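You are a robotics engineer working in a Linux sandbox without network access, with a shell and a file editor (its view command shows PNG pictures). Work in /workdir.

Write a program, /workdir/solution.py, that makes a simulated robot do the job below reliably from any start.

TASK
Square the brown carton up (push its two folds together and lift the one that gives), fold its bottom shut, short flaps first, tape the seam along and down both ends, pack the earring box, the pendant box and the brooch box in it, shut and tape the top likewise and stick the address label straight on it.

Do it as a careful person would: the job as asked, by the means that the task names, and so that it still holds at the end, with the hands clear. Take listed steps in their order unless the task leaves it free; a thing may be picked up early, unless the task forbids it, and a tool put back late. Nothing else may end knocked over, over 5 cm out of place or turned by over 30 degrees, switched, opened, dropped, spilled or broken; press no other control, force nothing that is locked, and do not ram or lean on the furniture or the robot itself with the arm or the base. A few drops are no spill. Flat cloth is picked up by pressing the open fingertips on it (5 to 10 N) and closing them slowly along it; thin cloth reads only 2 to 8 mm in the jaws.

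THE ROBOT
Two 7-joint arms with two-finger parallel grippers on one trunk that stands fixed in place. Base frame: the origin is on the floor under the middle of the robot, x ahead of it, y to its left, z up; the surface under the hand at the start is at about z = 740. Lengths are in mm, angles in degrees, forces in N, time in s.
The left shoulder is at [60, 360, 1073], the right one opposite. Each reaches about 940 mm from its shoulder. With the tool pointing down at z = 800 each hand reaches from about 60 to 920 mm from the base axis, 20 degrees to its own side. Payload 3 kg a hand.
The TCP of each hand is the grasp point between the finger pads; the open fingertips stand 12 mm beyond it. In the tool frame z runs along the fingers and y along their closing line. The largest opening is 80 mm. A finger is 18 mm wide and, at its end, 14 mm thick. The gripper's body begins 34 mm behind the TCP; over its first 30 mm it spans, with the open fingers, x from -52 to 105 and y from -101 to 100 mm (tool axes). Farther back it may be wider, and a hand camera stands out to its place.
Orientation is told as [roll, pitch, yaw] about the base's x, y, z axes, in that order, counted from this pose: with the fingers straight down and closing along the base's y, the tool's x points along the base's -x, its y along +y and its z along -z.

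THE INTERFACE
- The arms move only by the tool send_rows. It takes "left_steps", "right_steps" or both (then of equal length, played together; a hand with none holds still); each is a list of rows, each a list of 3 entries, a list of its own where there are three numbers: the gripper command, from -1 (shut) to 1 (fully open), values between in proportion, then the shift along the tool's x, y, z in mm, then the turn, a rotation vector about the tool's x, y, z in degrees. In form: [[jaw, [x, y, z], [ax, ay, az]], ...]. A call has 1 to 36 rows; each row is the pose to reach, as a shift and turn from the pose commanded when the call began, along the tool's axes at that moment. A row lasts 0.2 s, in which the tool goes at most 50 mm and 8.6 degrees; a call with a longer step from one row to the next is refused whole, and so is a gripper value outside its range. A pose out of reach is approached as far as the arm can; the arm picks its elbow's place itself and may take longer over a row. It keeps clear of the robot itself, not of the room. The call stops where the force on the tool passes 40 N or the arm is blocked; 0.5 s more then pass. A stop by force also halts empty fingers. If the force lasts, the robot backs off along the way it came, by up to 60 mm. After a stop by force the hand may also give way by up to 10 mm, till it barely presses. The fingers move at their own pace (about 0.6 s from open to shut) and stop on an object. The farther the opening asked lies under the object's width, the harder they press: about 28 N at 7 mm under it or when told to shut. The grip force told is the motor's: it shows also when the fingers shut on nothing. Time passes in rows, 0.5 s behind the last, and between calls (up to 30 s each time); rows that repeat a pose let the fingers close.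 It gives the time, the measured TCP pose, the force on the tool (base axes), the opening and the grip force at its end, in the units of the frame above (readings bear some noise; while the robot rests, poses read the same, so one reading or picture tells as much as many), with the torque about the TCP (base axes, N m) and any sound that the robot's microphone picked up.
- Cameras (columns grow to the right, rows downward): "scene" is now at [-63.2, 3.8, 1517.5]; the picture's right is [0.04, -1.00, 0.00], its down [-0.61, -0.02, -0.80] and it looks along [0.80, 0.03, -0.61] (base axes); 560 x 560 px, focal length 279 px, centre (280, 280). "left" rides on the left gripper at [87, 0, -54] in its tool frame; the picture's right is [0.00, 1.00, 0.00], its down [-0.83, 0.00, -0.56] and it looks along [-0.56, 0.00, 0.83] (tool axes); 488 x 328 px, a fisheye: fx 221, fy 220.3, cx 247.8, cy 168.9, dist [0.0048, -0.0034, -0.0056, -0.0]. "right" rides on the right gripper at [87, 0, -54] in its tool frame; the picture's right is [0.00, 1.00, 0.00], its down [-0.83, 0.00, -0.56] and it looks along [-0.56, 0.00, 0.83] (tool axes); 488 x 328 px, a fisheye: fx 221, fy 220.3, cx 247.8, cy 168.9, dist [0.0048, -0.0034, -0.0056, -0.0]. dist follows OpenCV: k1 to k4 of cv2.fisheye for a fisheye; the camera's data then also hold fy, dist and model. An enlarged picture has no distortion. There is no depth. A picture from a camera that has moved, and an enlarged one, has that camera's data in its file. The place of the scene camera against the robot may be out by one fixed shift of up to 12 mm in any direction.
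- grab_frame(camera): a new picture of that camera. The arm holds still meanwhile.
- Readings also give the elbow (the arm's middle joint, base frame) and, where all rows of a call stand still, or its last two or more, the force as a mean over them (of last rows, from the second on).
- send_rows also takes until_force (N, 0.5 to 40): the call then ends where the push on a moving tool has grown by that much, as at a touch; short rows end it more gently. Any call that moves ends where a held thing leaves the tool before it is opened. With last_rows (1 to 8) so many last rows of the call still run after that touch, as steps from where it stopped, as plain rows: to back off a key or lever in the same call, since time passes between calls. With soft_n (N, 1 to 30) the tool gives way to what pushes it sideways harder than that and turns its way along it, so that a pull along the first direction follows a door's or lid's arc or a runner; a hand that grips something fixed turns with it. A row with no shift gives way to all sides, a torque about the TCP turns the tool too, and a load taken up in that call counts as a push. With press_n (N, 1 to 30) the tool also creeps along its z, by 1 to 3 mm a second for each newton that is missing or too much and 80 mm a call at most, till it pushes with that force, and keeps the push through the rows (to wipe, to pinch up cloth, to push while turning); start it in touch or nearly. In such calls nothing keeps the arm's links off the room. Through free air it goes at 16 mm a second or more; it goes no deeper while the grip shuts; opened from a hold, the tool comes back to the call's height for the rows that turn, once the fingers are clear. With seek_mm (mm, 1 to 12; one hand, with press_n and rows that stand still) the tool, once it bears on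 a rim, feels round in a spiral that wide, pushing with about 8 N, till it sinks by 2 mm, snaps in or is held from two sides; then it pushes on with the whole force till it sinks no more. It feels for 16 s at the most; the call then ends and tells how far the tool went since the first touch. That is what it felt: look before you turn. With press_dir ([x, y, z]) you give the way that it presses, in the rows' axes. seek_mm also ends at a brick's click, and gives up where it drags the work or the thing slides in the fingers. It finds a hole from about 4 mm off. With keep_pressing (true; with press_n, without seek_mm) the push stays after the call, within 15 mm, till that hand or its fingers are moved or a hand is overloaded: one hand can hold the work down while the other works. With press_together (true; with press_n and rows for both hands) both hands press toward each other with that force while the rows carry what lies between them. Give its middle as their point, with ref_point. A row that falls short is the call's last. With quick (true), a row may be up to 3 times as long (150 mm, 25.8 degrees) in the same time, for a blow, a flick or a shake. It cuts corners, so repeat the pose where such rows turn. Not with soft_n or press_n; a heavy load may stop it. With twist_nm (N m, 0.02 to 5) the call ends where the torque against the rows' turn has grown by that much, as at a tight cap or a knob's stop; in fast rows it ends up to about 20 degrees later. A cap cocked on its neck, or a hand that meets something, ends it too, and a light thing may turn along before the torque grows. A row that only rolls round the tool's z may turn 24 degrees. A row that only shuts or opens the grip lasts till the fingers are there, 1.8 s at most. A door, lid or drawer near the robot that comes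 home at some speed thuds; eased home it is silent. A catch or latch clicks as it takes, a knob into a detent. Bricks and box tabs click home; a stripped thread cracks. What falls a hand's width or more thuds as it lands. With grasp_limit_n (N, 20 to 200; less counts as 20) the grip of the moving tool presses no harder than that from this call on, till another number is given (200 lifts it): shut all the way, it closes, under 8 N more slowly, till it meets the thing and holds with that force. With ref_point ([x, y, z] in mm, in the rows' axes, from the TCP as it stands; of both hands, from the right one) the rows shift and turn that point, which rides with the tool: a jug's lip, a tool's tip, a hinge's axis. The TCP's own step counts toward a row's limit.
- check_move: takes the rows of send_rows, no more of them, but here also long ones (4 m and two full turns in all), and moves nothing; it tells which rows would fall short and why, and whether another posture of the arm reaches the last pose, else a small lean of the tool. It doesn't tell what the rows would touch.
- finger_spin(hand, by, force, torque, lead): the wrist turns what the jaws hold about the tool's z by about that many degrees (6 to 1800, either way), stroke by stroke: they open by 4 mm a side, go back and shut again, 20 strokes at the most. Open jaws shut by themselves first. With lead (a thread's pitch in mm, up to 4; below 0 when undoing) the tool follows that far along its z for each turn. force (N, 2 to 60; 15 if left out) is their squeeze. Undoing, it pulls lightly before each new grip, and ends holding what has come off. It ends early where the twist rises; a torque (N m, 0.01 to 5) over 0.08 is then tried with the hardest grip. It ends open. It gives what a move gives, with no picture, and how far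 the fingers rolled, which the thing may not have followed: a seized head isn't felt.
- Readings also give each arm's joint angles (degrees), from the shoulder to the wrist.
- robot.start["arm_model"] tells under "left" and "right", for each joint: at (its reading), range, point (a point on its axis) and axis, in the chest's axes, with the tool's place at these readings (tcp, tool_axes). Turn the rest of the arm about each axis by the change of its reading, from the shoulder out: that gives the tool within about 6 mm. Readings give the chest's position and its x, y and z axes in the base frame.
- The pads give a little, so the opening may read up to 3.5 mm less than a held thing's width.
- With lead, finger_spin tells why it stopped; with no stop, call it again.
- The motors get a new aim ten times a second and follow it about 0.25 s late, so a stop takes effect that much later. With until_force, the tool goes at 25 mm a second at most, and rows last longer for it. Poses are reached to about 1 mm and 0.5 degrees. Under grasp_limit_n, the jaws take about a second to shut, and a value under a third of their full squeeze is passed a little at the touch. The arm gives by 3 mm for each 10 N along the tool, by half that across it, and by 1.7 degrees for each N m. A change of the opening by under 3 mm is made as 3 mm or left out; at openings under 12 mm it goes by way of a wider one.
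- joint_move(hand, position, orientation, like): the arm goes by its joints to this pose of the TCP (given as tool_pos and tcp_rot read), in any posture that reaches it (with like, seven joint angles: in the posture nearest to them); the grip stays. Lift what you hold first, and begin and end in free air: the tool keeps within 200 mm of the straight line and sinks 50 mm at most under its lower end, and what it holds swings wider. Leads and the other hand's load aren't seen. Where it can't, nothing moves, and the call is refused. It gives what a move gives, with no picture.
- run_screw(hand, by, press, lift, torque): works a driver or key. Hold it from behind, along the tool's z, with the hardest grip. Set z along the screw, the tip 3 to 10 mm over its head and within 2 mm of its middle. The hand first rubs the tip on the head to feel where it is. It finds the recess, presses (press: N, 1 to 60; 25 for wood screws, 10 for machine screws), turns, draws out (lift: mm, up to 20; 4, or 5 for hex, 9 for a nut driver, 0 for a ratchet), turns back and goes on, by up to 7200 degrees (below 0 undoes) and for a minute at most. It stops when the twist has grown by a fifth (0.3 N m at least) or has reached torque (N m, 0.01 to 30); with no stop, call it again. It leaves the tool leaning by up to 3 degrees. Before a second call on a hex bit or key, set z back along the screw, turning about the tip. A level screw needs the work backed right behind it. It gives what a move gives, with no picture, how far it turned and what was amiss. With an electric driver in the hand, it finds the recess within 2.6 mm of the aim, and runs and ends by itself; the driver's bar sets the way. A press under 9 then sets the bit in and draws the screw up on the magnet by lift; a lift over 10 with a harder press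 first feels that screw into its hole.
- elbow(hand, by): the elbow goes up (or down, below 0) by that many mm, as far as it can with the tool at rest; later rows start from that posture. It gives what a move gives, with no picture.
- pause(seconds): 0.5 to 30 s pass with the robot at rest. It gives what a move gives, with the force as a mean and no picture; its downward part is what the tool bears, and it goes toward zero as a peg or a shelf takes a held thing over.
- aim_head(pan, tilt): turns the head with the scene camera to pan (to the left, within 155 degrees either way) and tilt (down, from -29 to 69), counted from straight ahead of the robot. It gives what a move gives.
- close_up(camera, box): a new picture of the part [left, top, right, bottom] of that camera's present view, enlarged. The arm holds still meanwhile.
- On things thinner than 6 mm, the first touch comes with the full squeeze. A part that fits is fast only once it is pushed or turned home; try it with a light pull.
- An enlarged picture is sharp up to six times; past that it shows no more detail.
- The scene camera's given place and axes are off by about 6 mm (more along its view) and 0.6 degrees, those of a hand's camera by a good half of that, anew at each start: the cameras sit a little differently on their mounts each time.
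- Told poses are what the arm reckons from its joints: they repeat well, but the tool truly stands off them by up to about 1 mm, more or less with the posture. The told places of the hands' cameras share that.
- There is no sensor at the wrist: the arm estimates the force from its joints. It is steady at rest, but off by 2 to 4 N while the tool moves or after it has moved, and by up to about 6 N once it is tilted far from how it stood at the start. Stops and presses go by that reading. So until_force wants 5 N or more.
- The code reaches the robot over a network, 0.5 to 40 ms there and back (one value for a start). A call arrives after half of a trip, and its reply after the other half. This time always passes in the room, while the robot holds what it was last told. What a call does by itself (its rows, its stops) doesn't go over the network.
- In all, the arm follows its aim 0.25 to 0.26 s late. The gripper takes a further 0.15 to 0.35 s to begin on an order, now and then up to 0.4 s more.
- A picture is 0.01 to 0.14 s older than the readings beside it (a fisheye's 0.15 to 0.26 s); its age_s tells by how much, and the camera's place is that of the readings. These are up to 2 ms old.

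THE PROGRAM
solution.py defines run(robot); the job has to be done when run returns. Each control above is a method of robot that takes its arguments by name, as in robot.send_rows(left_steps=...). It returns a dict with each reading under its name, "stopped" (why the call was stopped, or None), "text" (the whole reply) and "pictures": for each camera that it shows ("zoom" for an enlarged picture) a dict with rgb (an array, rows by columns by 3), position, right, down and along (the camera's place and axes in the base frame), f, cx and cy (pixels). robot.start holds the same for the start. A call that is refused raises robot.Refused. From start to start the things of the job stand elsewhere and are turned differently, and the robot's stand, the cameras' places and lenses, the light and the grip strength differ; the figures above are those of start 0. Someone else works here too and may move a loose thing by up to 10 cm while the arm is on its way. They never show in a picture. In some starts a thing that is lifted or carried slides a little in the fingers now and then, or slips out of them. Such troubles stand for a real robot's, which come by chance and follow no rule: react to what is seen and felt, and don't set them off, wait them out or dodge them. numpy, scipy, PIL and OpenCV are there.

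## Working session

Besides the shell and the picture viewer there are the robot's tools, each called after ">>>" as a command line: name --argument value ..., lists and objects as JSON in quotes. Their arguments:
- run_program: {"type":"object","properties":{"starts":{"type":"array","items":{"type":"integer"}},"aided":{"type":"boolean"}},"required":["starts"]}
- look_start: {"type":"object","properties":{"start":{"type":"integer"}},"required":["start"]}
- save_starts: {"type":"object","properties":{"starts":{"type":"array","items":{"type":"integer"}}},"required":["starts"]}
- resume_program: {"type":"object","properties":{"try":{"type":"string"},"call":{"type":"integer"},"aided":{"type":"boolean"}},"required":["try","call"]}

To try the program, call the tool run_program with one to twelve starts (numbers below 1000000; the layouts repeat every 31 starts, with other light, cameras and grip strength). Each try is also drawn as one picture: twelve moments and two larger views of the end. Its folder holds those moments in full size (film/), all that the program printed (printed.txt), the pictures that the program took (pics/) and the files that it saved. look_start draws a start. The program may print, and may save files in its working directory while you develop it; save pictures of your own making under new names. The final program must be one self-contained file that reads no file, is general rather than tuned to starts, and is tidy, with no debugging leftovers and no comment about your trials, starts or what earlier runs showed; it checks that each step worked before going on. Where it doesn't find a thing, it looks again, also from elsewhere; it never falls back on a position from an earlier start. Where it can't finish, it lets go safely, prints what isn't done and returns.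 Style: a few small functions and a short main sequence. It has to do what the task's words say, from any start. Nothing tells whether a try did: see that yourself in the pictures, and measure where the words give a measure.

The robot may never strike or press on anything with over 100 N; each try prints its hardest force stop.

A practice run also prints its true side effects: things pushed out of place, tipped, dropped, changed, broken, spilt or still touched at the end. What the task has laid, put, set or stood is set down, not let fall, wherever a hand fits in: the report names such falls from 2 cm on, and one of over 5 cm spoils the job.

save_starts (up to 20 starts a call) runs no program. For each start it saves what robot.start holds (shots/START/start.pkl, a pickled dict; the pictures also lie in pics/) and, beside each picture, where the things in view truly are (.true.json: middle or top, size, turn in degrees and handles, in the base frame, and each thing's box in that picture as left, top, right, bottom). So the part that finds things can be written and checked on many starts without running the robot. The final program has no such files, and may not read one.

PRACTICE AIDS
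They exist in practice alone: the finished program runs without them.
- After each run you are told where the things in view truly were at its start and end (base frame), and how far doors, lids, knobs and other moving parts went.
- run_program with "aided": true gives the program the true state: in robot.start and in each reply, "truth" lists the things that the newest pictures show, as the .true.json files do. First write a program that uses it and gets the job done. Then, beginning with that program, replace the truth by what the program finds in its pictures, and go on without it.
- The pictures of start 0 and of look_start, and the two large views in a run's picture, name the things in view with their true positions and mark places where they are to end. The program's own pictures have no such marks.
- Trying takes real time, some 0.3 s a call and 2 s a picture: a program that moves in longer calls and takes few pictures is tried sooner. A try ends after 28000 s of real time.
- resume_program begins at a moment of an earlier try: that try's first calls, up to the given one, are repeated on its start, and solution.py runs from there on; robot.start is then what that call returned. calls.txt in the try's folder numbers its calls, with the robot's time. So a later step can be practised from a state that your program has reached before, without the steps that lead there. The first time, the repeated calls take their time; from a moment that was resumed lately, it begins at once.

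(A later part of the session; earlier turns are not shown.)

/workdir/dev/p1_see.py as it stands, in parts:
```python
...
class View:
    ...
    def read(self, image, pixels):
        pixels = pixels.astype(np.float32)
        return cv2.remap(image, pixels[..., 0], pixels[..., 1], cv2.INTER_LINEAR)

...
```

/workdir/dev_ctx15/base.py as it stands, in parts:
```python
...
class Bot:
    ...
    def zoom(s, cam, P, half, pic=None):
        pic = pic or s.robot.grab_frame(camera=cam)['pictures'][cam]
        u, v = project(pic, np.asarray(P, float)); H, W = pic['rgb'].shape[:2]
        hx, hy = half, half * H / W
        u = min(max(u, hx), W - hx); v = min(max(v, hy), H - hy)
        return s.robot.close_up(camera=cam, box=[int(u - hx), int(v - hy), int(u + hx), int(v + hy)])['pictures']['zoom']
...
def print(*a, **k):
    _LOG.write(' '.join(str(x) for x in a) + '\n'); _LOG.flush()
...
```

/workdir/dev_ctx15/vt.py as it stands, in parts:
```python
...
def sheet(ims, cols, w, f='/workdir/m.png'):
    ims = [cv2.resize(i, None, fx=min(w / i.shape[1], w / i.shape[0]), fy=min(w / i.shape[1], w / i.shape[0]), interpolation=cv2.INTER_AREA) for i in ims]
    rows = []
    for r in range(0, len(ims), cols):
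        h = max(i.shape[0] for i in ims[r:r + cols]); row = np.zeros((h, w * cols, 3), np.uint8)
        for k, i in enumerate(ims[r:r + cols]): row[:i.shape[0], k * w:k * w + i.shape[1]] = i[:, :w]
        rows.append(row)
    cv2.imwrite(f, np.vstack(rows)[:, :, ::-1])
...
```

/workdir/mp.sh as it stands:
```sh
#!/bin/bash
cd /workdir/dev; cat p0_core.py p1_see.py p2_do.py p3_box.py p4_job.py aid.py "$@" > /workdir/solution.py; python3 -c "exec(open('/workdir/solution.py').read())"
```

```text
truly, at the end (base frame, mm): brown carton middle [632.0, -247.0, 792.0], turned 176.0 degrees; brooch box middle [634.0, -161.0, 817.0], turned -94.0 degrees; address label middle [635.0, -137.0, 845.0], turned -94.0 degrees; brown carton front top flap middle [634.0, -209.0, 843.0], turned to 90.2 degrees (shut 90.0, open 0.0); brown carton right top flap middle [561.0, -165.0, 839.0], turned to 90.0 degrees (shut 90.0, open 0.0); red tape gun middle [754.0, -552.0, 769.0], turned 1.0 degrees; brown carton right wall middle [523.0, -163.0, 792.0], turned to 88.3 degrees (shut 90.0, open 0.0); brown carton front bottom flap middle [634.0, -209.0, 742.0], turned to 90.0 degrees (shut 90.0, open 0.0); brown carton left top flap middle [708.0, -176.0, 839.0], turned to 90.0 degrees (shut 90.0, open 0.0); brown carton back top flap middle [635.0, -132.0, 843.0], turned to 90.3 degrees (shut 90.0, open 0.0)
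truly, parts that move: brown carton back bottom flap turns from 90 (shut) to 0 (open) degrees: 0 at the start, 0 to 90.3 on the way, 90 at the end; brown carton back wall turns from 90 (shut) to 0 (open) degrees: 178 at the start, 45 to 178 on the way, 91.7 at the end; brown carton front bottom flap turns from 90 (shut) to 0 (open) degrees: 0 at the start, 0 to 90.3 on the way, 90 at the end; brown carton back top flap turns from 90 (shut) to 0 (open) degrees: 0 at the start, -96.3 to 90.3 on the way, 90.3 at the end; brown carton left bottom flap turns from 90 (shut) to 0 (open) degrees: 0 at the start, 0 to 164.5 on the way, 89.7 at the end; brown carton left wall turns from 90 (shut) to 0 (open) degrees: 2 at the start, 2 to 135 on the way, 88.3 at the end; brown carton front top flap turns from 90 (shut) to 0 (open) degrees: 0 at the start, -96 to 90.3 on the way, 90.2 at the end; brown carton right bottom flap turns from 90 (shut) to 0 (open) degrees: -0 at the start, -0 to 166.4 on the way, 89.8 at the end
The carton is packed, taped and labelled.

start 244: the program ran to its end; ended at 988 s after 420 calls; force stops 0; side effects: none; picture: runs/118_start244/film.png
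truly, at the start (base frame, mm): earring box middle [601.0, 147.0, 755.0], turned -131.0 degrees; brown carton inside top [646.0, -191.0, 818.0], turned -103.0 degrees; pendant box middle [709.0, 145.0, 754.0], turned 38.0 degrees; brooch box middle [700.0, 30.0, 756.0], turned -31.0 degrees; address label middle [852.0, 137.0, 815.0], turned -72.0 degrees; brown carton back bottom flap middle [570.0, -327.0, 751.0], turned to 0.0 degrees (shut 90.0, open 0.0); brown carton back wall middle [656.0, -347.0, 751.0], turned to 178.0 degrees (shut 90.0, open 0.0); brown carton back top flap middle [743.0, -367.0, 751.0], turned to 0.0 degrees (shut 90.0, open 0.0); brown carton front bottom flap middle [603.0, -181.0, 742.0], turned to 0.0 degrees (shut 90.0, open 0.0); brown carton left bottom flap middle [615.0, -148.0, 748.0], turned to 0.0 degrees (shut 90.0, open 0.0); brown carton left wall middle [698.0, -167.0, 748.0], turned to 2.0 degrees (shut 90.0, open 0.0); brown carton front top flap middle [776.0, -221.0, 742.0], turned to 0.0 degrees (shut 90.0, open 0.0); brown carton left top flap middle [780.0, -186.0, 748.0], turned to 0.0 degrees (shut 90.0, open 0.0); red tape gun middle [738.0, -618.0, 769.0], turned 2.0 degrees
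truly, at the end (base frame, mm): brown carton middle [632.0, -254.0, 792.0], turned 176.0 degrees; brooch box middle [636.0, -168.0, 817.0], turned -94.0 degrees; address label middle [632.0, -145.0, 845.0], turned -94.0 degrees; brown carton front top flap middle [635.0, -216.0, 843.0], turned to 90.2 degrees (shut 90.0, open 0.0); brown carton right top flap middle [561.0, -170.0, 839.0], turned to 90.0 degrees (shut 90.0, open 0.0); brown carton right wall middle [523.0, -169.0, 792.0], turned to 87.5 degrees (shut 90.0, open 0.0); red tape gun middle [749.0, -618.0, 769.0], turned 2.0 degrees; brown carton left top flap middle [708.0, -184.0, 839.0], turned to 90.0 degrees (shut 90.0, open 0.0); brown carton back top flap middle [634.0, -138.0, 843.0], turned to 90.3 degrees (shut 90.0, open 0.0); brown carton front bottom flap middle [635.0, -216.0, 742.0], turned to 90.0 degrees (shut 90.0, open 0.0)
truly, parts that move: brown carton back bottom flap turns from 90 (shut) to 0 (open) degrees: 0 at the start, 0 to 90.3 on the way, 90 at the end; brown carton back wall turns from 90 (shut) to 0 (open) degrees: 178 at the start, 45 to 178 on the way, 92.5 at the end; brown carton back top flap turns from 90 (shut) to 0 (open) degrees: 0 at the start, -95.6 to 90.3 on the way, 90.3 at the end; brown carton front bottom flap turns from 90 (shut) to 0 (open) degrees: 0 at the start, 0 to 90.3 on the way, 90 at the end; brown carton left bottom flap turns from 90 (shut) to 0 (open) degrees: 0 at the start, 0 to 166.2 on the way, 89.7 at the end; brown carton left wall turns from 90 (shut) to 0 (open) degrees: 2 at the start, 2 to 135 on the way, 87.5 at the end; brown carton front top flap turns from 90 (shut) to 0 (open) degrees: 0 at the start, -96.2 to 90.3 on the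 way, 90.2 at the end; brown carton left top flap turns from 90 (shut) to 0 (open) degrees: 0 at the start, 0 to 166.4 on the way, 90 at the end
The carton is packed, taped and labelled.

start 248: the program ran to its end; ended at 933 s after 374 calls; force stops 0; side effects: none; picture: runs/118_start248/film.png
truly, at the start (base frame, mm): brown carton middle [729.0, -187.0, 742.0], turned -104.0 degrees; earring box middle [606.0, 71.0, 755.0], turned -10.0 degrees; brown carton inside top [686.0, -177.0, 818.0], turned -104.0 degrees; pendant box middle [721.0, 157.0, 754.0], turned -142.0 degrees; brooch box middle [675.0, 249.0, 756.0], turned 178.0 degrees; address label middle [804.0, 21.0, 815.0], turned -90.0 degrees; brown carton back bottom flap middle [607.0, -311.0, 751.0], turned to 0.0 degrees (shut 90.0, open 0.0); brown carton front bottom flap middle [643.0, -166.0, 742.0], turned to 0.0 degrees (shut 90.0, open 0.0); brown carton left bottom flap middle [655.0, -133.0, 748.0], turned to 0.0 degrees (shut 90.0, open 0.0); brown carton back wall middle [693.0, -333.0, 751.0], turned to 178.0 degrees (shut 90.0, open 0.0); brown carton left wall middle [738.0, -153.0, 748.0], turned to 2.0 degrees (shut 90.0, open 0.0); brown carton back top flap middle [779.0, -354.0, 751.0], turned to 0.0 degrees (shut 90.0, open 0.0); brown carton left top flap middle [820.0, -174.0, 748.0], turned to 0.0 degrees (shut 90.0, open 0.0); label feeder middle [830.0, 21.0, 777.0], turned -90.0 degrees; red tape gun middle [725.0, -541.0, 769.0], turned 8.0 degrees
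truly, at the end (base frame, mm): brown carton middle [634.0, -242.0, 792.0], turned 176.0 degrees; brooch box middle [637.0, -157.0, 817.0], turned 86.0 degrees; address label middle [638.0, -130.0, 845.0], turned -94.0 degrees; brown carton front top flap middle [636.0, -203.0, 843.0], turned to 90.2 degrees (shut 90.0, open 0.0); red tape gun middle [738.0, -542.0, 769.0], turned 9.0 degrees; brown carton right top flap middle [564.0, -159.0, 839.0], turned to 90.0 degrees (shut 90.0, open 0.0); brown carton right wall middle [525.0, -157.0, 792.0], turned to 88.4 degrees (shut 90.0, open 0.0); brown carton front bottom flap middle [636.0, -203.0, 742.0], turned to 90.0 degrees (shut 90.0, open 0.0); brown carton left top flap middle [711.0, -171.0, 839.0], turned to 90.0 degrees (shut 90.0, open 0.0)
truly, parts that move: brown carton back bottom flap turns from 90 (shut) to 0 (open) degrees: 0 at the start, 0 to 90.3 on the way, 90 at the end; brown carton front bottom flap turns from 90 (shut) to 0 (open) degrees: 0 at the start, 0 to 90.3 on the way, 90 at the end; brown carton left bottom flap turns from 90 (shut) to 0 (open) degrees: 0 at the start, 0 to 165 on the way, 89.7 at the end; brown carton back wall turns from 90 (shut) to 0 (open) degrees: 178 at the start, 45 to 178 on the way, 91.6 at the end; brown carton left wall turns from 90 (shut) to 0 (open) degrees: 2 at the start, 2 to 135 on the way, 88.4 at the end; brown carton back top flap turns from 90 (shut) to 0 (open) degrees: 0 at the start, -96.3 to 90.3 on the way, 90.3 at the end; brown carton left top flap turns from 90 (shut) to 0 (open) degrees: 0 at the start, 0 to 162 on the way, 90 at the end; brown carton right bottom flap turns from 90 (shut) to 0 (open) degrees: -0 at the start, -0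 to 165.8 on the way, 89.8 at the end
The carton is packed, taped and labelled.

start 249: the program ran to its end; ended at 1055 s after 448 calls; force stops 0; side effects: none; picture: runs/118_start249/film.png
truly, at the start (base frame, mm): brown carton middle [710.0, -149.0, 742.0], turned -64.0 degrees; earring box middle [796.0, 85.0, 755.0], turned 18.0 degrees; brown carton inside top [670.0, -168.0, 818.0], turned -64.0 degrees; pendant box middle [756.0, 248.0, 754.0], turned 52.0 degrees; brooch box middle [674.0, 118.0, 756.0], turned 171.0 degrees; address label middle [908.0, 179.0, 815.0], turned -92.0 degrees; brown carton back bottom flap middle [696.0, -322.0, 751.0], turned to 0.0 degrees (shut 90.0, open 0.0); brown carton front bottom flap middle [630.0, -188.0, 742.0], turned to 0.0 degrees (shut 90.0, open 0.0); brown carton left bottom flap middle [618.0, -155.0, 748.0], turned to 0.0 degrees (shut 90.0, open 0.0); brown carton back wall middle [776.0, -283.0, 751.0], turned to 178.0 degrees (shut 90.0, open 0.0); brown carton left wall middle [694.0, -117.0, 748.0], turned to 2.0 degrees (shut 90.0, open 0.0); red tape gun middle [766.0, -484.0, 769.0], turned 10.0 degrees; brown carton back top flap middle [856.0, -243.0, 751.0], turned to 0.0 degrees (shut 90.0, open 0.0); brown carton left top flap middle [770.0, -79.0, 748.0], turned to 0.0 degrees (shut 90.0, open 0.0); brown carton front top flap middle [789.0, -109.0, 742.0], turned to 0.0 degrees (shut 90.0, open 0.0); label feeder middle [934.0, 178.0, 777.0], turned -92.0 degrees
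truly, at the end (base frame, mm): brown carton middle [671.0, -184.0, 792.0], turned 168.0 degrees; brown carton inside top [687.0, -109.0, 748.0], turned 168.0 degrees; brooch box middle [686.0, -103.0, 817.0], turned 77.0 degrees; address label middle [691.0, -74.0, 845.0], turned -102.0 degrees; red tape gun middle [778.0, -484.0, 769.0], turned 10.0 degrees
truly, parts that move: brown carton back bottom flap turns from 90 (shut) to 0 (open) degrees: 0 at the start, 0 to 90.3 on the way, 90 at the end; brown carton front bottom flap turns from 90 (shut) to 0 (open) degrees: 0 at the start, 0 to 90.3 on the way, 90 at the end; brown carton left bottom flap turns from 90 (shut) to 0 (open) degrees: 0 at the start, 0 to 166.3 on the way, 89.7 at the end; brown carton back wall turns from 90 (shut) to 0 (open) degrees: 178 at the start, 45 to 178 on the way, 91.7 at the end; brown carton left wall turns from 90 (shut) to 0 (open) degrees: 2 at the start, 2 to 135 on the way, 88.3 at the end; brown carton back top flap turns from 90 (shut) to 0 (open) degrees: 0 at the start, -98 to 90.3 on the way, 90.3 at the end; brown carton left top flap turns from 90 (shut) to 0 (open) degrees: 0 at the start, 0 to 162.2 on the way, 90 at the end; brown carton front top flap turns from 90 (shut) to 0 (open) degrees: 0 at the start, -95.5 to 90.3 on the way, 90.2 at the end
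The carton is packed, taped and labelled.

start 250: the program ran to its end; ended at 1007 s after 427 calls; force stops 0; side effects: none; picture: runs/118_start250/film.png
truly, at the start (base frame, mm): earring box middle [690.0, -5.0, 755.0], turned 87.0 degrees; brown carton inside top [624.0, -177.0, 818.0], turned -97.0 degrees; pendant box middle [674.0, 206.0, 754.0], turned 101.0 degrees; brooch box middle [812.0, -20.0, 756.0], turned -153.0 degrees; address label middle [852.0, 97.0, 815.0], turned -94.0 degrees; brown carton back bottom flap middle [562.0, -320.0, 751.0], turned to 0.0 degrees (shut 90.0, open 0.0); brown carton back wall middle [650.0, -331.0, 751.0], turned to 178.0 degrees (shut 90.0, open 0.0); brown carton back top flap middle [738.0, -341.0, 751.0], turned to 0.0 degrees (shut 90.0, open 0.0); brown carton front bottom flap middle [580.0, -171.0, 742.0], turned to 0.0 degrees (shut 90.0, open 0.0); brown carton left bottom flap middle [588.0, -137.0, 748.0], turned to 0.0 degrees (shut 90.0, open 0.0); brown carton left wall middle [672.0, -147.0, 748.0], turned to 2.0 degrees (shut 90.0, open 0.0); red tape gun middle [730.0, -552.0, 769.0], turned 11.0 degrees; brown carton front top flap middle [756.0, -193.0, 742.0], turned to 0.0 degrees (shut 90.0, open 0.0); brown carton left top flap middle [757.0, -157.0, 748.0], turned to 0.0 degrees (shut 90.0, open 0.0)
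truly, at the end (base frame, mm): brown carton middle [631.0, -253.0, 792.0], turned 176.0 degrees; brooch box middle [634.0, -166.0, 817.0], turned -94.0 degrees; address label middle [633.0, -143.0, 845.0], turned -94.0 degrees; brown carton front top flap middle [634.0, -215.0, 843.0], turned to 90.2 degrees (shut 90.0, open 0.0); brown carton right top flap middle [559.0, -170.0, 839.0], turned to 90.0 degrees (shut 90.0, open 0.0); red tape gun middle [742.0, -550.0, 769.0], turned 11.0 degrees; brown carton right wall middle [521.0, -169.0, 792.0], turned to 87.5 degrees (shut 90.0, open 0.0); brown carton left top flap middle [706.0, -183.0, 839.0], turned to 90.0 degrees (shut 90.0, open 0.0); brown carton back top flap middle [632.0, -138.0, 843.0], turned to 90.3 degrees (shut 90.0, open 0.0); brown carton front bottom flap middle [634.0, -215.0, 742.0], turned to 90.0 degrees (shut 90.0, open 0.0)
truly, parts that move: brown carton back bottom flap turns from 90 (shut) to 0 (open) degrees: 0 at the start, 0 to 90.3 on the way, 90 at the end; brown carton back wall turns from 90 (shut) to 0 (open) degrees: 178 at the start, 45.8 to 178 on the way, 92.5 at the end; brown carton back top flap turns from 90 (shut) to 0 (open) degrees: 0 at the start, -96.9 to 90.4 on the way, 90.3 at the end; brown carton front bottom flap turns from 90 (shut) to 0 (open) degrees: 0 at the start, 0 to 90.3 on the way, 90 at the end; brown carton left bottom flap turns from 90 (shut) to 0 (open) degrees: 0 at the start, 0 to 167.2 on the way, 89.7 at the end; brown carton left wall turns from 90 (shut) to 0 (open) degrees: 2 at the start, 2 to 134.2 on the way, 87.5 at the end; brown carton front top flap turns from 90 (shut) to 0 (open) degrees: 0 at the start, -92.9 to 90.3 on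 the way, 90.2 at the end; brown carton left top flap turns from 90 (shut) to 0 (open) degrees: 0 at the start, 0 to 165.7 on the way, 90 at the end
The carton is packed, taped and labelled.

start 251: the program ran to its end; ended at 994 s after 426 calls; force stops 0; side effects: none; picture: runs/118_start251/film.png
truly, at the start (base frame, mm): brown carton middle [680.0, -186.0, 742.0], turned -74.0 degrees; earring box middle [620.0, 41.0, 755.0], turned 161.0 degrees; brown carton inside top [637.0, -198.0, 818.0], turned -74.0 degrees; pendant box middle [681.0, 157.0, 754.0], turned 137.0 degrees; brooch box middle [705.0, -12.0, 756.0], turned 13.0 degrees; address label middle [879.0, 11.0, 815.0], turned -98.0 degrees; brown carton back bottom flap middle [635.0, -354.0, 751.0], turned to 0.0 degrees (shut 90.0, open 0.0); brown carton front bottom flap middle [594.0, -210.0, 742.0], turned to 0.0 degrees (shut 90.0, open 0.0); brown carton left bottom flap middle [588.0, -175.0, 748.0], turned to 0.0 degrees (shut 90.0, open 0.0); brown carton back wall middle [720.0, -330.0, 751.0], turned to 178.0 degrees (shut 90.0, open 0.0); brown carton left wall middle [670.0, -152.0, 748.0], turned to 2.0 degrees (shut 90.0, open 0.0); label feeder middle [905.0, 7.0, 777.0], turned -98.0 degrees
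truly, at the end (base frame, mm): brown carton middle [634.0, -257.0, 792.0], turned 176.0 degrees; brown carton inside top [639.0, -180.0, 748.0], turned 176.0 degrees; brooch box middle [636.0, -170.0, 817.0], turned 86.0 degrees; address label middle [632.0, -147.0, 845.0], turned -94.0 degrees; brown carton front top flap middle [636.0, -219.0, 843.0], turned to 90.2 degrees (shut 90.0, open 0.0); brown carton right top flap middle [563.0, -174.0, 839.0], turned to 90.0 degrees (shut 90.0, open 0.0); brown carton right wall middle [525.0, -173.0, 792.0], turned to 88.4 degrees (shut 90.0, open 0.0); red tape gun middle [734.0, -655.0, 769.0], turned 10.0 degrees; brown carton left top flap middle [710.0, -186.0, 839.0], turned to 90.0 degrees (shut 90.0, open 0.0); brown carton back top flap middle [638.0, -141.0, 843.0], turned to 90.3 degrees (shut 90.0, open 0.0); brown carton front bottom flap middle [636.0, -219.0, 742.0], turned to 90.0 degrees (shut 90.0, open 0.0)
truly, parts that move: brown carton back bottom flap turns from 90 (shut) to 0 (open) degrees: 0 at the start, 0 to 90.3 on the way, 90 at the end; brown carton front bottom flap turns from 90 (shut) to 0 (open) degrees: 0 at the start, 0 to 90.4 on the way, 90 at the end; brown carton left bottom flap turns from 90 (shut) to 0 (open) degrees: 0 at the start, 0 to 168.6 on the way, 89.7 at the end; brown carton back wall turns from 90 (shut) to 0 (open) degrees: 178 at the start, 45 to 178 on the way, 91.6 at the end; brown carton left wall turns from 90 (shut) to 0 (open) degrees: 2 at the start, 2 to 135 on the way, 88.4 at the end; brown carton right bottom flap turns from 90 (shut) to 0 (open) degrees: -0 at the start, -0 to 167.3 on the way, 89.9 at the end; brown carton back top flap turns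 from 90 (shut) to 0 (open) degrees: 0 at the start, -95.6 to 90.3 on the way, 90.3 at the end; brown carton front top flap turns from 90 (shut) to 0 (open) degrees: 0 at the start, -96.9 to 90.3 on the way, 90.2 at the end
The carton is packed, taped and labelled.

start 252: the program ran to its end; ended at 936 s after 390 calls; force stops 0; side effects: none; picture: runs/118_start252/film.png
truly, at the start (base frame, mm): brown carton middle [715.0, -120.0, 742.0], turned -90.0 degrees; earring box middle [723.0, 204.0, 755.0], turned 68.0 degrees; brown carton inside top [670.0, -120.0, 818.0], turned -90.0 degrees; pendant box middle [587.0, 212.0, 754.0], turned 167.0 degrees; brooch box middle [691.0, 111.0, 756.0], turned 172.0 degrees; address label middle [840.0, 135.0, 815.0], turned -90.0 degrees; brown carton back bottom flap middle [626.0, -270.0, 751.0], turned to 0.0 degrees (shut 90.0, open 0.0); brown carton front bottom flap middle [626.0, -120.0, 742.0], turned to 0.0 degrees (shut 90.0, open 0.0); brown carton back wall middle [715.0, -270.0, 751.0], turned to 178.0 degrees (shut 90.0, open 0.0); brown carton left bottom flap middle [630.0, -85.0, 748.0], turned to 0.0 degrees (shut 90.0, open 0.0); brown carton left wall middle [715.0, -85.0, 748.0], turned to 2.0 degrees (shut 90.0, open 0.0); brown carton back top flap middle [804.0, -270.0, 751.0], turned to 0.0 degrees (shut 90.0, open 0.0); brown carton front top flap middle [804.0, -120.0, 742.0], turned to 0.0 degrees (shut 90.0, open 0.0); brown carton left top flap middle [800.0, -85.0, 748.0], turned to 0.0 degrees (shut 90.0, open 0.0); red tape gun middle [749.0, -521.0, 769.0], turned 10.0 degrees
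truly, at the end (base frame, mm): brown carton middle [630.0, -227.0, 792.0], turned 174.0 degrees; brooch box middle [635.0, -144.0, 817.0], turned 84.0 degrees; address label middle [632.0, -116.0, 845.0], turned -96.0 degrees; brown carton front top flap middle [634.0, -189.0, 843.0], turned to 90.2 degrees (shut 90.0, open 0.0); red tape gun middle [761.0, -518.0, 769.0], turned 9.0 degrees; brown carton right top flap middle [561.0, -142.0, 839.0], turned to 90.0 degrees (shut 90.0, open 0.0); brown carton right wall middle [523.0, -140.0, 792.0], turned to 87.5 degrees (shut 90.0, open 0.0)
truly, parts that move: brown carton back bottom flap turns from 90 (shut) to 0 (open) degrees: 0 at the start, 0 to 90.3 on the way, 90 at the end; brown carton front bottom flap turns from 90 (shut) to 0 (open) degrees: 0 at the start, 0 to 90.3 on the way, 90 at the end; brown carton back wall turns from 90 (shut) to 0 (open) degrees: 178 at the start, 45 to 178 on the way, 92.5 at the end; brown carton left bottom flap turns from 90 (shut) to 0 (open) degrees: 0 at the start, 0 to 167.5 on the way, 89.7 at the end; brown carton left wall turns from 90 (shut) to 0 (open) degrees: 2 at the start, 2 to 135 on the way, 87.5 at the end; brown carton back top flap turns from 90 (shut) to 0 (open) degrees: 0 at the start, -95.3 to 90.3 on the way, 90.3 at the end; brown carton front top flap turns from 90 (shut) to 0 (open) degrees: 0 at the start, -97.5 to 90.3 on the way, 90.2 at the end; brown carton left top flap turns from 90 (shut) to 0 (open) degrees: 0 at the start, 0 to 166.8 on the way, 90 at the end
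The carton is packed, taped and labelled.

start 253: the program ran to its end; ended at 1040 s after 481 calls; force stops 0; side effects: none; picture: runs/118_start253/film.png
truly, at the start (base frame, mm): brown carton middle [715.0, -270.0, 742.0], turned -90.0 degrees; earring box middle [597.0, -24.0, 755.0], turned 143.0 degrees; brown carton inside top [670.0, -270.0, 818.0], turned -90.0 degrees; pendant box middle [698.0, 119.0, 754.0], turned -50.0 degrees; brooch box middle [749.0, -40.0, 756.0], turned 151.0 degrees; address label middle [840.0, -15.0, 815.0], turned -90.0 degrees; brown carton back bottom flap middle [626.0, -420.0, 751.0], turned to 0.0 degrees (shut 90.0, open 0.0); brown carton back wall middle [715.0, -420.0, 751.0], turned to 178.0 degrees (shut 90.0, open 0.0); brown carton front bottom flap middle [626.0, -270.0, 742.0], turned to 0.0 degrees (shut 90.0, open 0.0); brown carton left bottom flap middle [630.0, -235.0, 748.0], turned to 0.0 degrees (shut 90.0, open 0.0); brown carton left wall middle [715.0, -235.0, 748.0], turned to 2.0 degrees (shut 90.0, open 0.0); brown carton back top flap middle [804.0, -420.0, 751.0], turned to 0.0 degrees (shut 90.0, open 0.0); brown carton front top flap middle [804.0, -270.0, 742.0], turned to 0.0 degrees (shut 90.0, open 0.0); brown carton left top flap middle [800.0, -235.0, 748.0], turned to 0.0 degrees (shut 90.0, open 0.0); label feeder middle [866.0, -15.0, 777.0], turned -90.0 degrees; red tape gun middle [749.0, -671.0, 769.0], turned 10.0 degrees
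truly, at the end (base frame, mm): brown carton middle [636.0, -254.0, 792.0], turned 176.0 degrees; brooch box middle [640.0, -171.0, 817.0], turned 176.0 degrees; address label middle [635.0, -144.0, 845.0], turned -94.0 degrees; brown carton front top flap middle [639.0, -216.0, 843.0], turned to 90.2 degrees (shut 90.0, open 0.0); brown carton right top flap middle [567.0, -172.0, 839.0], turned to 90.0 degrees (shut 90.0, open 0.0); brown carton right wall middle [528.0, -170.0, 792.0], turned to 88.4 degrees (shut 90.0, open 0.0); brown carton front bottom flap middle [639.0, -216.0, 742.0], turned to 90.0 degrees (shut 90.0, open 0.0); brown carton left top flap middle [713.0, -184.0, 839.0], turned to 90.0 degrees (shut 90.0, open 0.0); brown carton back top flap middle [641.0, -139.0, 843.0], turned to 90.3 degrees (shut 90.0, open 0.0); red tape gun middle [763.0, -669.0, 769.0], turned 9.0 degrees
truly, parts that move: brown carton back bottom flap turns from 90 (shut) to 0 (open) degrees: 0 at the start, 0 to 90.3 on the way, 90 at the end; brown carton back wall turns from 90 (shut) to 0 (open) degrees: 178 at the start, 45 to 178 on the way, 91.6 at the end; brown carton front bottom flap turns from 90 (shut) to 0 (open) degrees: 0 at the start, 0 to 90.3 on the way, 90 at the end; brown carton left bottom flap turns from 90 (shut) to 0 (open) degrees: 0 at the start, 0 to 168 on the way, 89.7 at the end; brown carton left wall turns from 90 (shut) to 0 (open) degrees: 2 at the start, 2 to 135 on the way, 88.4 at the end; brown carton back top flap turns from 90 (shut) to 0 (open) degrees: 0 at the start, -95.5 to 90.3 on the way, 90.3 at the end; brown carton front top flap turns from 90 (shut) to 0 (open) degrees: 0 at the start, -96.6 to 90.3 on the way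, 90.2 at the end; brown carton left top flap turns from 90 (shut) to 0 (open) degrees: 0 at the start, 0 to 168.2 on the way, 90 at the end
The carton is packed, taped and labelled.

start 254: the program ran to its end; ended at 1123 s after 487 calls; force stops 0; side effects: none; picture: runs/118_start254/film.png
truly, at the start (base frame, mm): brown carton middle [730.0, -254.0, 742.0], turned -99.0 degrees; earring box middle [653.0, 165.0, 755.0], turned -102.0 degrees; brown carton inside top [686.0, -247.0, 818.0], turned -99.0 degrees; pendant box middle [860.0, -89.0, 754.0], turned -171.0 degrees; brooch box middle [732.0, 80.0, 756.0], turned -1.0 degrees; address label middle [840.0, 35.0, 815.0], turned -90.0 degrees; brown carton front bottom flap middle [642.0, -240.0, 742.0], turned to 0.0 degrees (shut 90.0, open 0.0); brown carton left bottom flap middle [652.0, -206.0, 748.0], turned to 0.0 degrees (shut 90.0, open 0.0); brown carton back bottom flap middle [618.0, -388.0, 751.0], turned to 0.0 degrees (shut 90.0, open 0.0); brown carton left wall middle [735.0, -219.0, 748.0], turned to 2.0 degrees (shut 90.0, open 0.0); brown carton back wall middle [706.0, -402.0, 751.0], turned to 178.0 degrees (shut 90.0, open 0.0); brown carton left top flap middle [819.0, -233.0, 748.0], turned to 0.0 degrees (shut 90.0, open 0.0); brown carton front top flap middle [818.0, -268.0, 742.0], turned to 0.0 degrees (shut 90.0, open 0.0); brown carton back top flap middle [794.0, -416.0, 751.0], turned to 0.0 degrees (shut 90.0, open 0.0)
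truly, at the end (base frame, mm): brown carton middle [628.0, -253.0, 792.0], turned 175.0 degrees; brooch box middle [635.0, -168.0, 817.0], turned -96.0 degrees; address label middle [626.0, -141.0, 845.0], turned -96.0 degrees; brown carton front top flap middle [632.0, -215.0, 843.0], turned to 90.2 degrees (shut 90.0, open 0.0); brown carton right top flap middle [561.0, -168.0, 839.0], turned to 90.0 degrees (shut 90.0, open 0.0); brown carton right wall middle [523.0, -165.0, 792.0], turned to 88.4 degrees (shut 90.0, open 0.0); red tape gun middle [759.0, -619.0, 769.0], turned 9.0 degrees; brown carton left top flap middle [707.0, -184.0, 839.0], turned to 90.0 degrees (shut 90.0, open 0.0); brown carton back top flap middle [636.0, -137.0, 843.0], turned to 90.3 degrees (shut 90.0, open 0.0)
truly, parts that move: brown carton front bottom flap turns from 90 (shut) to 0 (open) degrees: 0 at the start, 0 to 90.3 on the way, 90 at the end; brown carton left bottom flap turns from 90 (shut) to 0 (open) degrees: 0 at the start, 0 to 168.2 on the way, 89.7 at the end; brown carton back bottom flap turns from 90 (shut) to 0 (open) degrees: 0 at the start, 0 to 90.3 on the way, 90 at the end; brown carton left wall turns from 90 (shut) to 0 (open) degrees: 2 at the start, 2 to 135 on the way, 88.4 at the end; brown carton back wall turns from 90 (shut) to 0 (open) degrees: 178 at the start, 45 to 178 on the way, 91.6 at the end; brown carton left top flap turns from 90 (shut) to 0 (open) degrees: 0 at the start, 0 to 166.8 on the way, 90 at the end; brown carton front top flap turns from 90 (shut) to 0 (open) degrees: 0 at the start, -96.2 to 90.3 on the way, 90.2 at the end; brown carton back top flap turns from 90 (shut) to 0 (open) degrees: 0 at the start, -95 to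 90.3 on the way, 90.3 at the end
The carton is packed, taped and labelled.
```

```bash
cd /workdir; python3 dev/t27.py runs/118_*; cat dev/t27.py; python3 -c "
from PIL import Image
for f in ('m.png','m1.png'): print(Image.open(f).size)"
```

```text
exec(open('/workdir/dev/vt.py').read())
"""unaided runs: the program's own head pictures: bottom taped | flipped | packed | end; and rectified end walls with mm marks"""
def views(d):
    out = []
    for j in sorted(glob.glob(d + '/pics/*_zoom.json')):
        pic = json.load(open(j))
        if 'model' in pic or pic['position'][2] < 1400: continue
        pic['rgb'] = cv2.imread(j[:-4] + 'png')[:, :, ::-1].copy(); out.append(pic)
    return out
def tape_share(p):
    t = tint(p['rgb'][120:440, 180:380].astype(float)); return 0
ims = []; walls = []
for d in sys.argv[1:]:
    P = views(d); f_end = P[-2]['f']
    C = [p for p in P if abs(p['f'] / f_end - 1) < .13]
    # pairs of identical windows: taped?/standing/taped? share one window, so find the first run of three
    key = [(round(p['cx']), round(p['cy'])) for p in C]
    k = next(i for i in range(3, len(C) - 2) if max(abs(np.subtract(key[i], key[i + 1]))) < 12 and max(abs(np.subtract(key[i + 1], key[i + 2]))) < 3 and max(abs(np.subtract(key[i + 2], key[i + 3]))) < 3) 
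    j = next(i for i in range(k + 2, len(C)) if abs(key[i][1] - key[k + 1][1]) > 30)
    m = max(i for i in range(j, len(C)) if abs(key[i][0] - key[-1][0]) > 35) - 1
    for p in (C[j - 1], C[j], C[m], C[-1]):
        im = p['rgb'][40:-40, 40:-40].copy(); cv2.putText(im, d.split('start')[1], (10, 40), 0, 1.3, (255, 255, 255), 2); ims.append(im)
    for p, rim, fl in ((C[j - 1], RIM_BOTTOM_UP, []), (C[j], RIM_UPRIGHT, [0] * 4), (C[-1], RIM_UPRIGHT, [])):
        v = View(p, np.zeros(6)); sh = partial(standing_shape, rim)
        pose = v.search(sh, vec(655, -140, -8, 0, *fl), 70, 2, range(-8, 9, 2)); pose, share = refine(sh, pose, [v])
        O, X, Y = place(*pose[:3], rim); a, b = np.meshgrid(np.arange(90, -90, -.75), np.arange(-20, 125, .75))
        im = v.colours(O - X * 113.5 + a[..., None] * Y - b[..., None] * UP + UP * 3.5).astype(np.uint8).copy()
        for z in (0, 50, 100): cv2.line(im, (0, int((z + 20) / .75)), (12, int((z + 20) / .75)), (0, 255, 0))
        cv2.putText(im, d.split('start')[1], (15, 15), 0, .5, (255, 255, 255)); walls.append(im)
sheet(ims, 8, 150); sheet(walls, 9, 130, '/workdir/m1.png')
(1200, 900)
(1170, 420)
```

View /workdir/m.png

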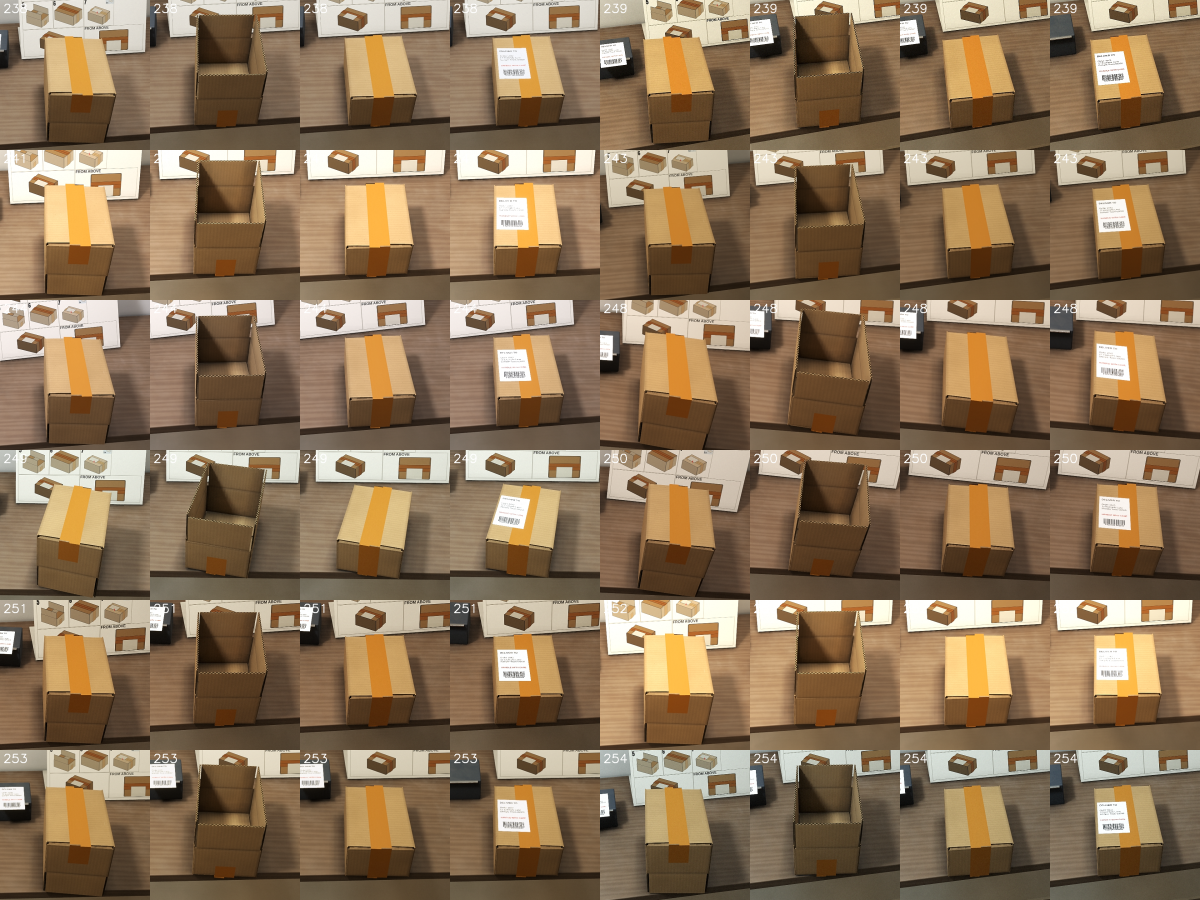

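View /workdir/m1.png

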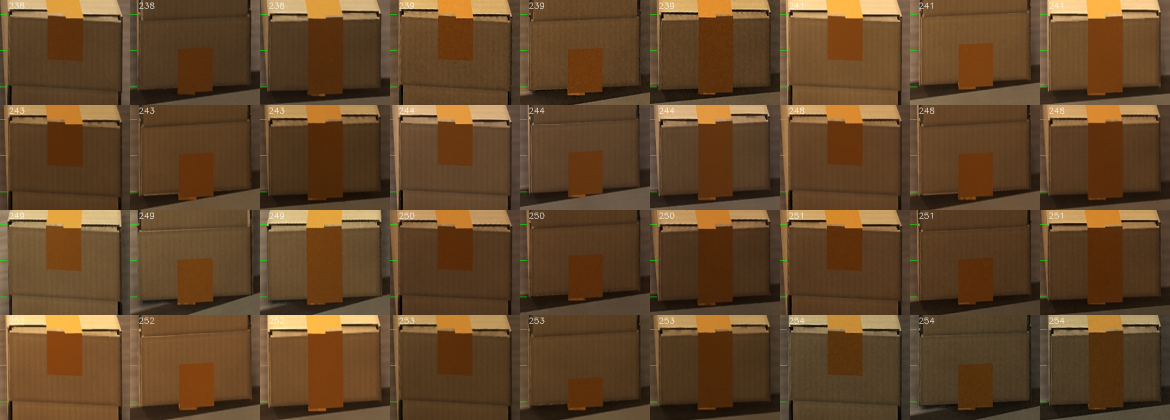

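```bash
cd /workdir; cp m1.png m1_118.png; python3 dev/t27.py runs/118_start253 runs/118_start252; python3 - <<'E'
import re
s=open('/workdir/dev/t27.py').read().replace("sheet(walls, 9, 130,","sheet(walls, 3, 360,")
import sys; sys.argv=['x','/workdir/runs/118_start253','/workdir/runs/118_start252']
exec(s)
E
```

```text
(no output)
```

View /workdir/m1.png

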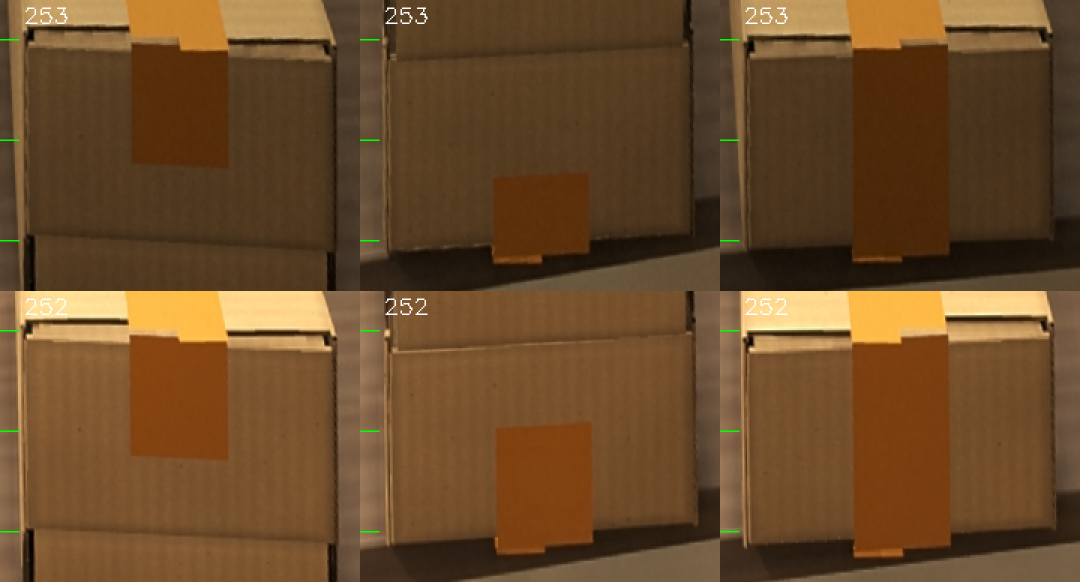

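```bash
cd /workdir; ls runs/00[1-6]*/pics/*zoom.png | head -8; python3 - <<'E'
import glob, cv2, numpy as np
best=[]
for f in glob.glob('/workdir/runs/00[1-9]*/pics/*zoom.png')+glob.glob('/workdir/runs/01*/pics/*zoom.png'):
    im=cv2.imread(f); best.append(((im.min(axis=2)>190).mean(),f))
best.sort(reverse=True); print(best[:6])
ims=[cv2.resize(cv2.imread(f),(600,600)) for _,f in best[:2]]
cv2.imwrite('/workdir/m.png',np.hstack(ims))
E
awk '{print}' runs/118_start253/calls.txt | sed -n '1,3p'; python3 - <<'E'
import glob,os
print([os.path.basename(f)[:-4] for f in sorted(glob.glob('/workdir/runs/118_start253/pics/*.png'))])
E
```

```text
runs/003_start0/pics/002_zoom.png
runs/003_start0/pics/003_zoom.png
runs/003_start0/pics/004_zoom.png
runs/003_start0/pics/005_zoom.png
runs/003_start0/pics/006_zoom.png
runs/003_start0/pics/007_zoom.png
runs/003_start0/pics/008_zoom.png
runs/003_start0/pics/009_zoom.png
[(np.float64(0.36198660714285713), '/workdir/runs/005_start7/pics/014_zoom.png'), (np.float64(0.3315593112244898), '/workdir/runs/005_start7/pics/022_zoom.png'), (np.float64(0.3061511479591837), '/workdir/runs/005_start7/pics/007_zoom.png'), (np.float64(0.2977487244897959), '/workdir/runs/005_start7/pics/011_zoom.png'), (np.float64(0.24634885204081633), '/workdir/runs/005_start7/pics/019_zoom.png'), (np.float64(0.23153698979591836), '/workdir/runs/005_start7/pics/004_zoom.png')]
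1 3.2 s send_rows
2 3.2 s close_up
3 10.6 s send_rows
['000_left', '000_right', '000_scene', '002_zoom', '006_right', '010_right', '014_right', '019_left', '023_left', '025_zoom', '026_zoom', '028_zoom', '031_right', '035_right', '037_zoom', '038_zoom', '123_right', '129_zoom', '130_zoom', '135_left', '149_zoom', '150_zoom', '154_left', '168_zoom', '169_zoom', '185_left', '197_zoom', '198_zoom', '208_zoom', '209_zoom', '216_zoom', '217_zoom', '228_zoom', '251_zoom', '252_zoom', '262_zoom', '272_zoom', '281_zoom', '289_zoom', '290_zoom', '293_right', '296_right', '302_zoom', '335_zoom', '337_zoom', '338_zoom', '355_zoom', '362_zoom', '363_zoom', '372_zoom', '373_zoom', '377_left', '383_zoom', '391_zoom', '392_zoom', '395_left', '402_zoom', '409_zoom', '410_zoom', '413_left', '420_zoom', '427_zoom', '436_zoom', '446_zoom', '453_zoom', '454_zoom', '457_right', '460_right', '465_zoom', '495_zoom', '497_zoom', '498_zoom', '499_zoom', '516_zoom', '517_zoom', '518_zoom', '532_zoom', '533_zoom']
```

View /workdir/m.png

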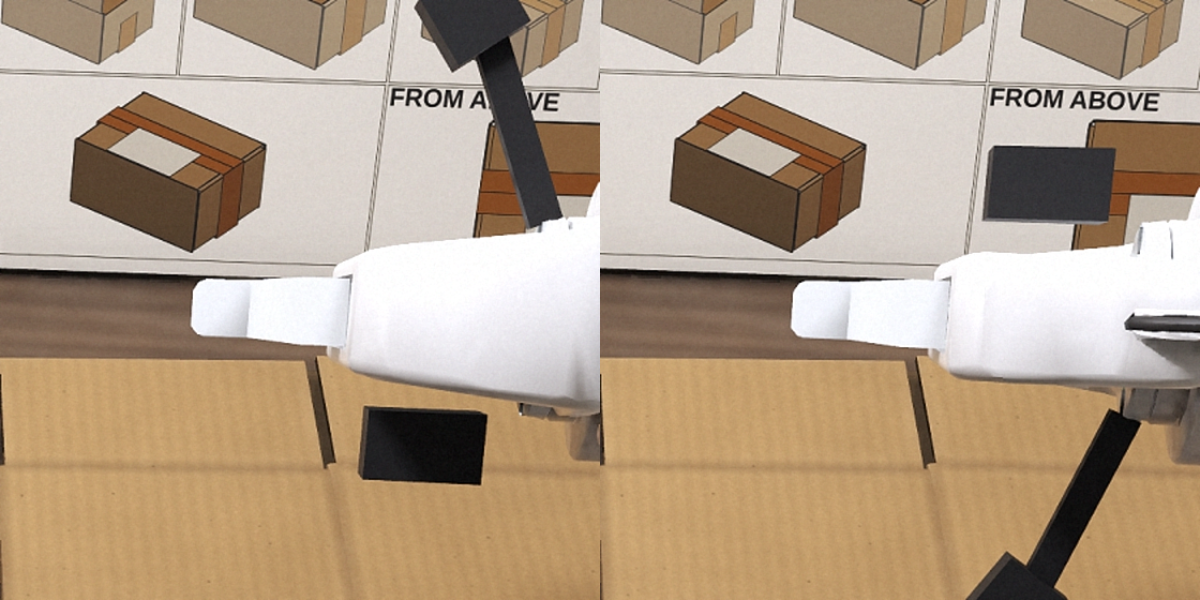

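```bash
cd /workdir; ./mp.sh
```

```text
(no output)
```

>>> run_program --starts '[253]' --aided true

```text
start 253: the program ran to its end; ended at 1172 s after 560 calls; force stops 0; side effects: none; picture: runs/119_start253/film.png
truly, at the start (base frame, mm): brown carton middle [715.0, -270.0, 742.0], turned -90.0 degrees; earring box middle [597.0, -24.0, 755.0], turned 143.0 degrees; brown carton inside top [670.0, -270.0, 818.0], turned -90.0 degrees; pendant box middle [698.0, 119.0, 754.0], turned -50.0 degrees; brooch box middle [749.0, -40.0, 756.0], turned 151.0 degrees; address label middle [840.0, -15.0, 815.0], turned -90.0 degrees; brown carton back bottom flap middle [626.0, -420.0, 751.0], turned to 0.0 degrees (shut 90.0, open 0.0); brown carton back wall middle [715.0, -420.0, 751.0], turned to 178.0 degrees (shut 90.0, open 0.0); brown carton front bottom flap middle [626.0, -270.0, 742.0], turned to 0.0 degrees (shut 90.0, open 0.0); brown carton left bottom flap middle [630.0, -235.0, 748.0], turned to 0.0 degrees (shut 90.0, open 0.0); brown carton left wall middle [715.0, -235.0, 748.0], turned to 2.0 degrees (shut 90.0, open 0.0); brown carton back top flap middle [804.0, -420.0, 751.0], turned to 0.0 degrees (shut 90.0, open 0.0); brown carton front top flap middle [804.0, -270.0, 742.0], turned to 0.0 degrees (shut 90.0, open 0.0); brown carton left top flap middle [800.0, -235.0, 748.0], turned to 0.0 degrees (shut 90.0, open 0.0); label feeder middle [866.0, -15.0, 777.0], turned -90.0 degrees; red tape gun middle [749.0, -671.0, 769.0], turned 10.0 degrees
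truly, at the end (base frame, mm): brown carton middle [636.0, -251.0, 792.0], turned 175.0 degrees; brown carton inside top [643.0, -175.0, 748.0], turned 175.0 degrees; brooch box middle [641.0, -169.0, 817.0], turned 85.0 degrees; address label middle [640.0, -140.0, 845.0], turned -95.0 degrees; brown carton front top flap middle [640.0, -213.0, 843.0], turned to 90.2 degrees (shut 90.0, open 0.0); brown carton right top flap middle [566.0, -167.0, 839.0], turned to 90.1 degrees (shut 90.0, open 0.0); brown carton right wall middle [528.0, -165.0, 792.0], turned to 87.5 degrees (shut 90.0, open 0.0); red tape gun middle [763.0, -668.0, 769.0], turned 10.0 degrees; brown carton front bottom flap middle [640.0, -213.0, 742.0], turned to 90.0 degrees (shut 90.0, open 0.0); brown carton left top flap middle [713.0, -182.0, 837.0], turned to 93.7 degrees (shut 90.0, open 0.0); brown carton back top flap middle [640.0, -136.0, 843.0], turned to 90.3 degrees (shut 90.0, open 0.0)
truly, parts that move: brown carton back bottom flap turns from 90 (shut) to 0 (open) degrees: 0 at the start, 0 to 90.3 on the way, 90 at the end; brown carton back wall turns from 90 (shut) to 0 (open) degrees: 178 at the start, 45 to 178 on the way, 92.5 at the end; brown carton front bottom flap turns from 90 (shut) to 0 (open) degrees: 0 at the start, 0 to 90.3 on the way, 90 at the end; brown carton left bottom flap turns from 90 (shut) to 0 (open) degrees: 0 at the start, 0 to 166.5 on the way, 89.7 at the end; brown carton left wall turns from 90 (shut) to 0 (open) degrees: 2 at the start, 2 to 135 on the way, 87.5 at the end; brown carton back top flap turns from 90 (shut) to 0 (open) degrees: 0 at the start, -95.3 to 90.3 on the way, 90.3 at the end; brown carton front top flap turns from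 90 (shut) to 0 (open) degrees: 0 at the start, -97.2 to 90.4 on the way, 90.2 at the end; brown carton left top flap turns from 90 (shut) to 0 (open) degrees: 0 at the start, 0 to 169.1 on the way, 93.7 at the end
The carton is packed, taped and labelled.
```

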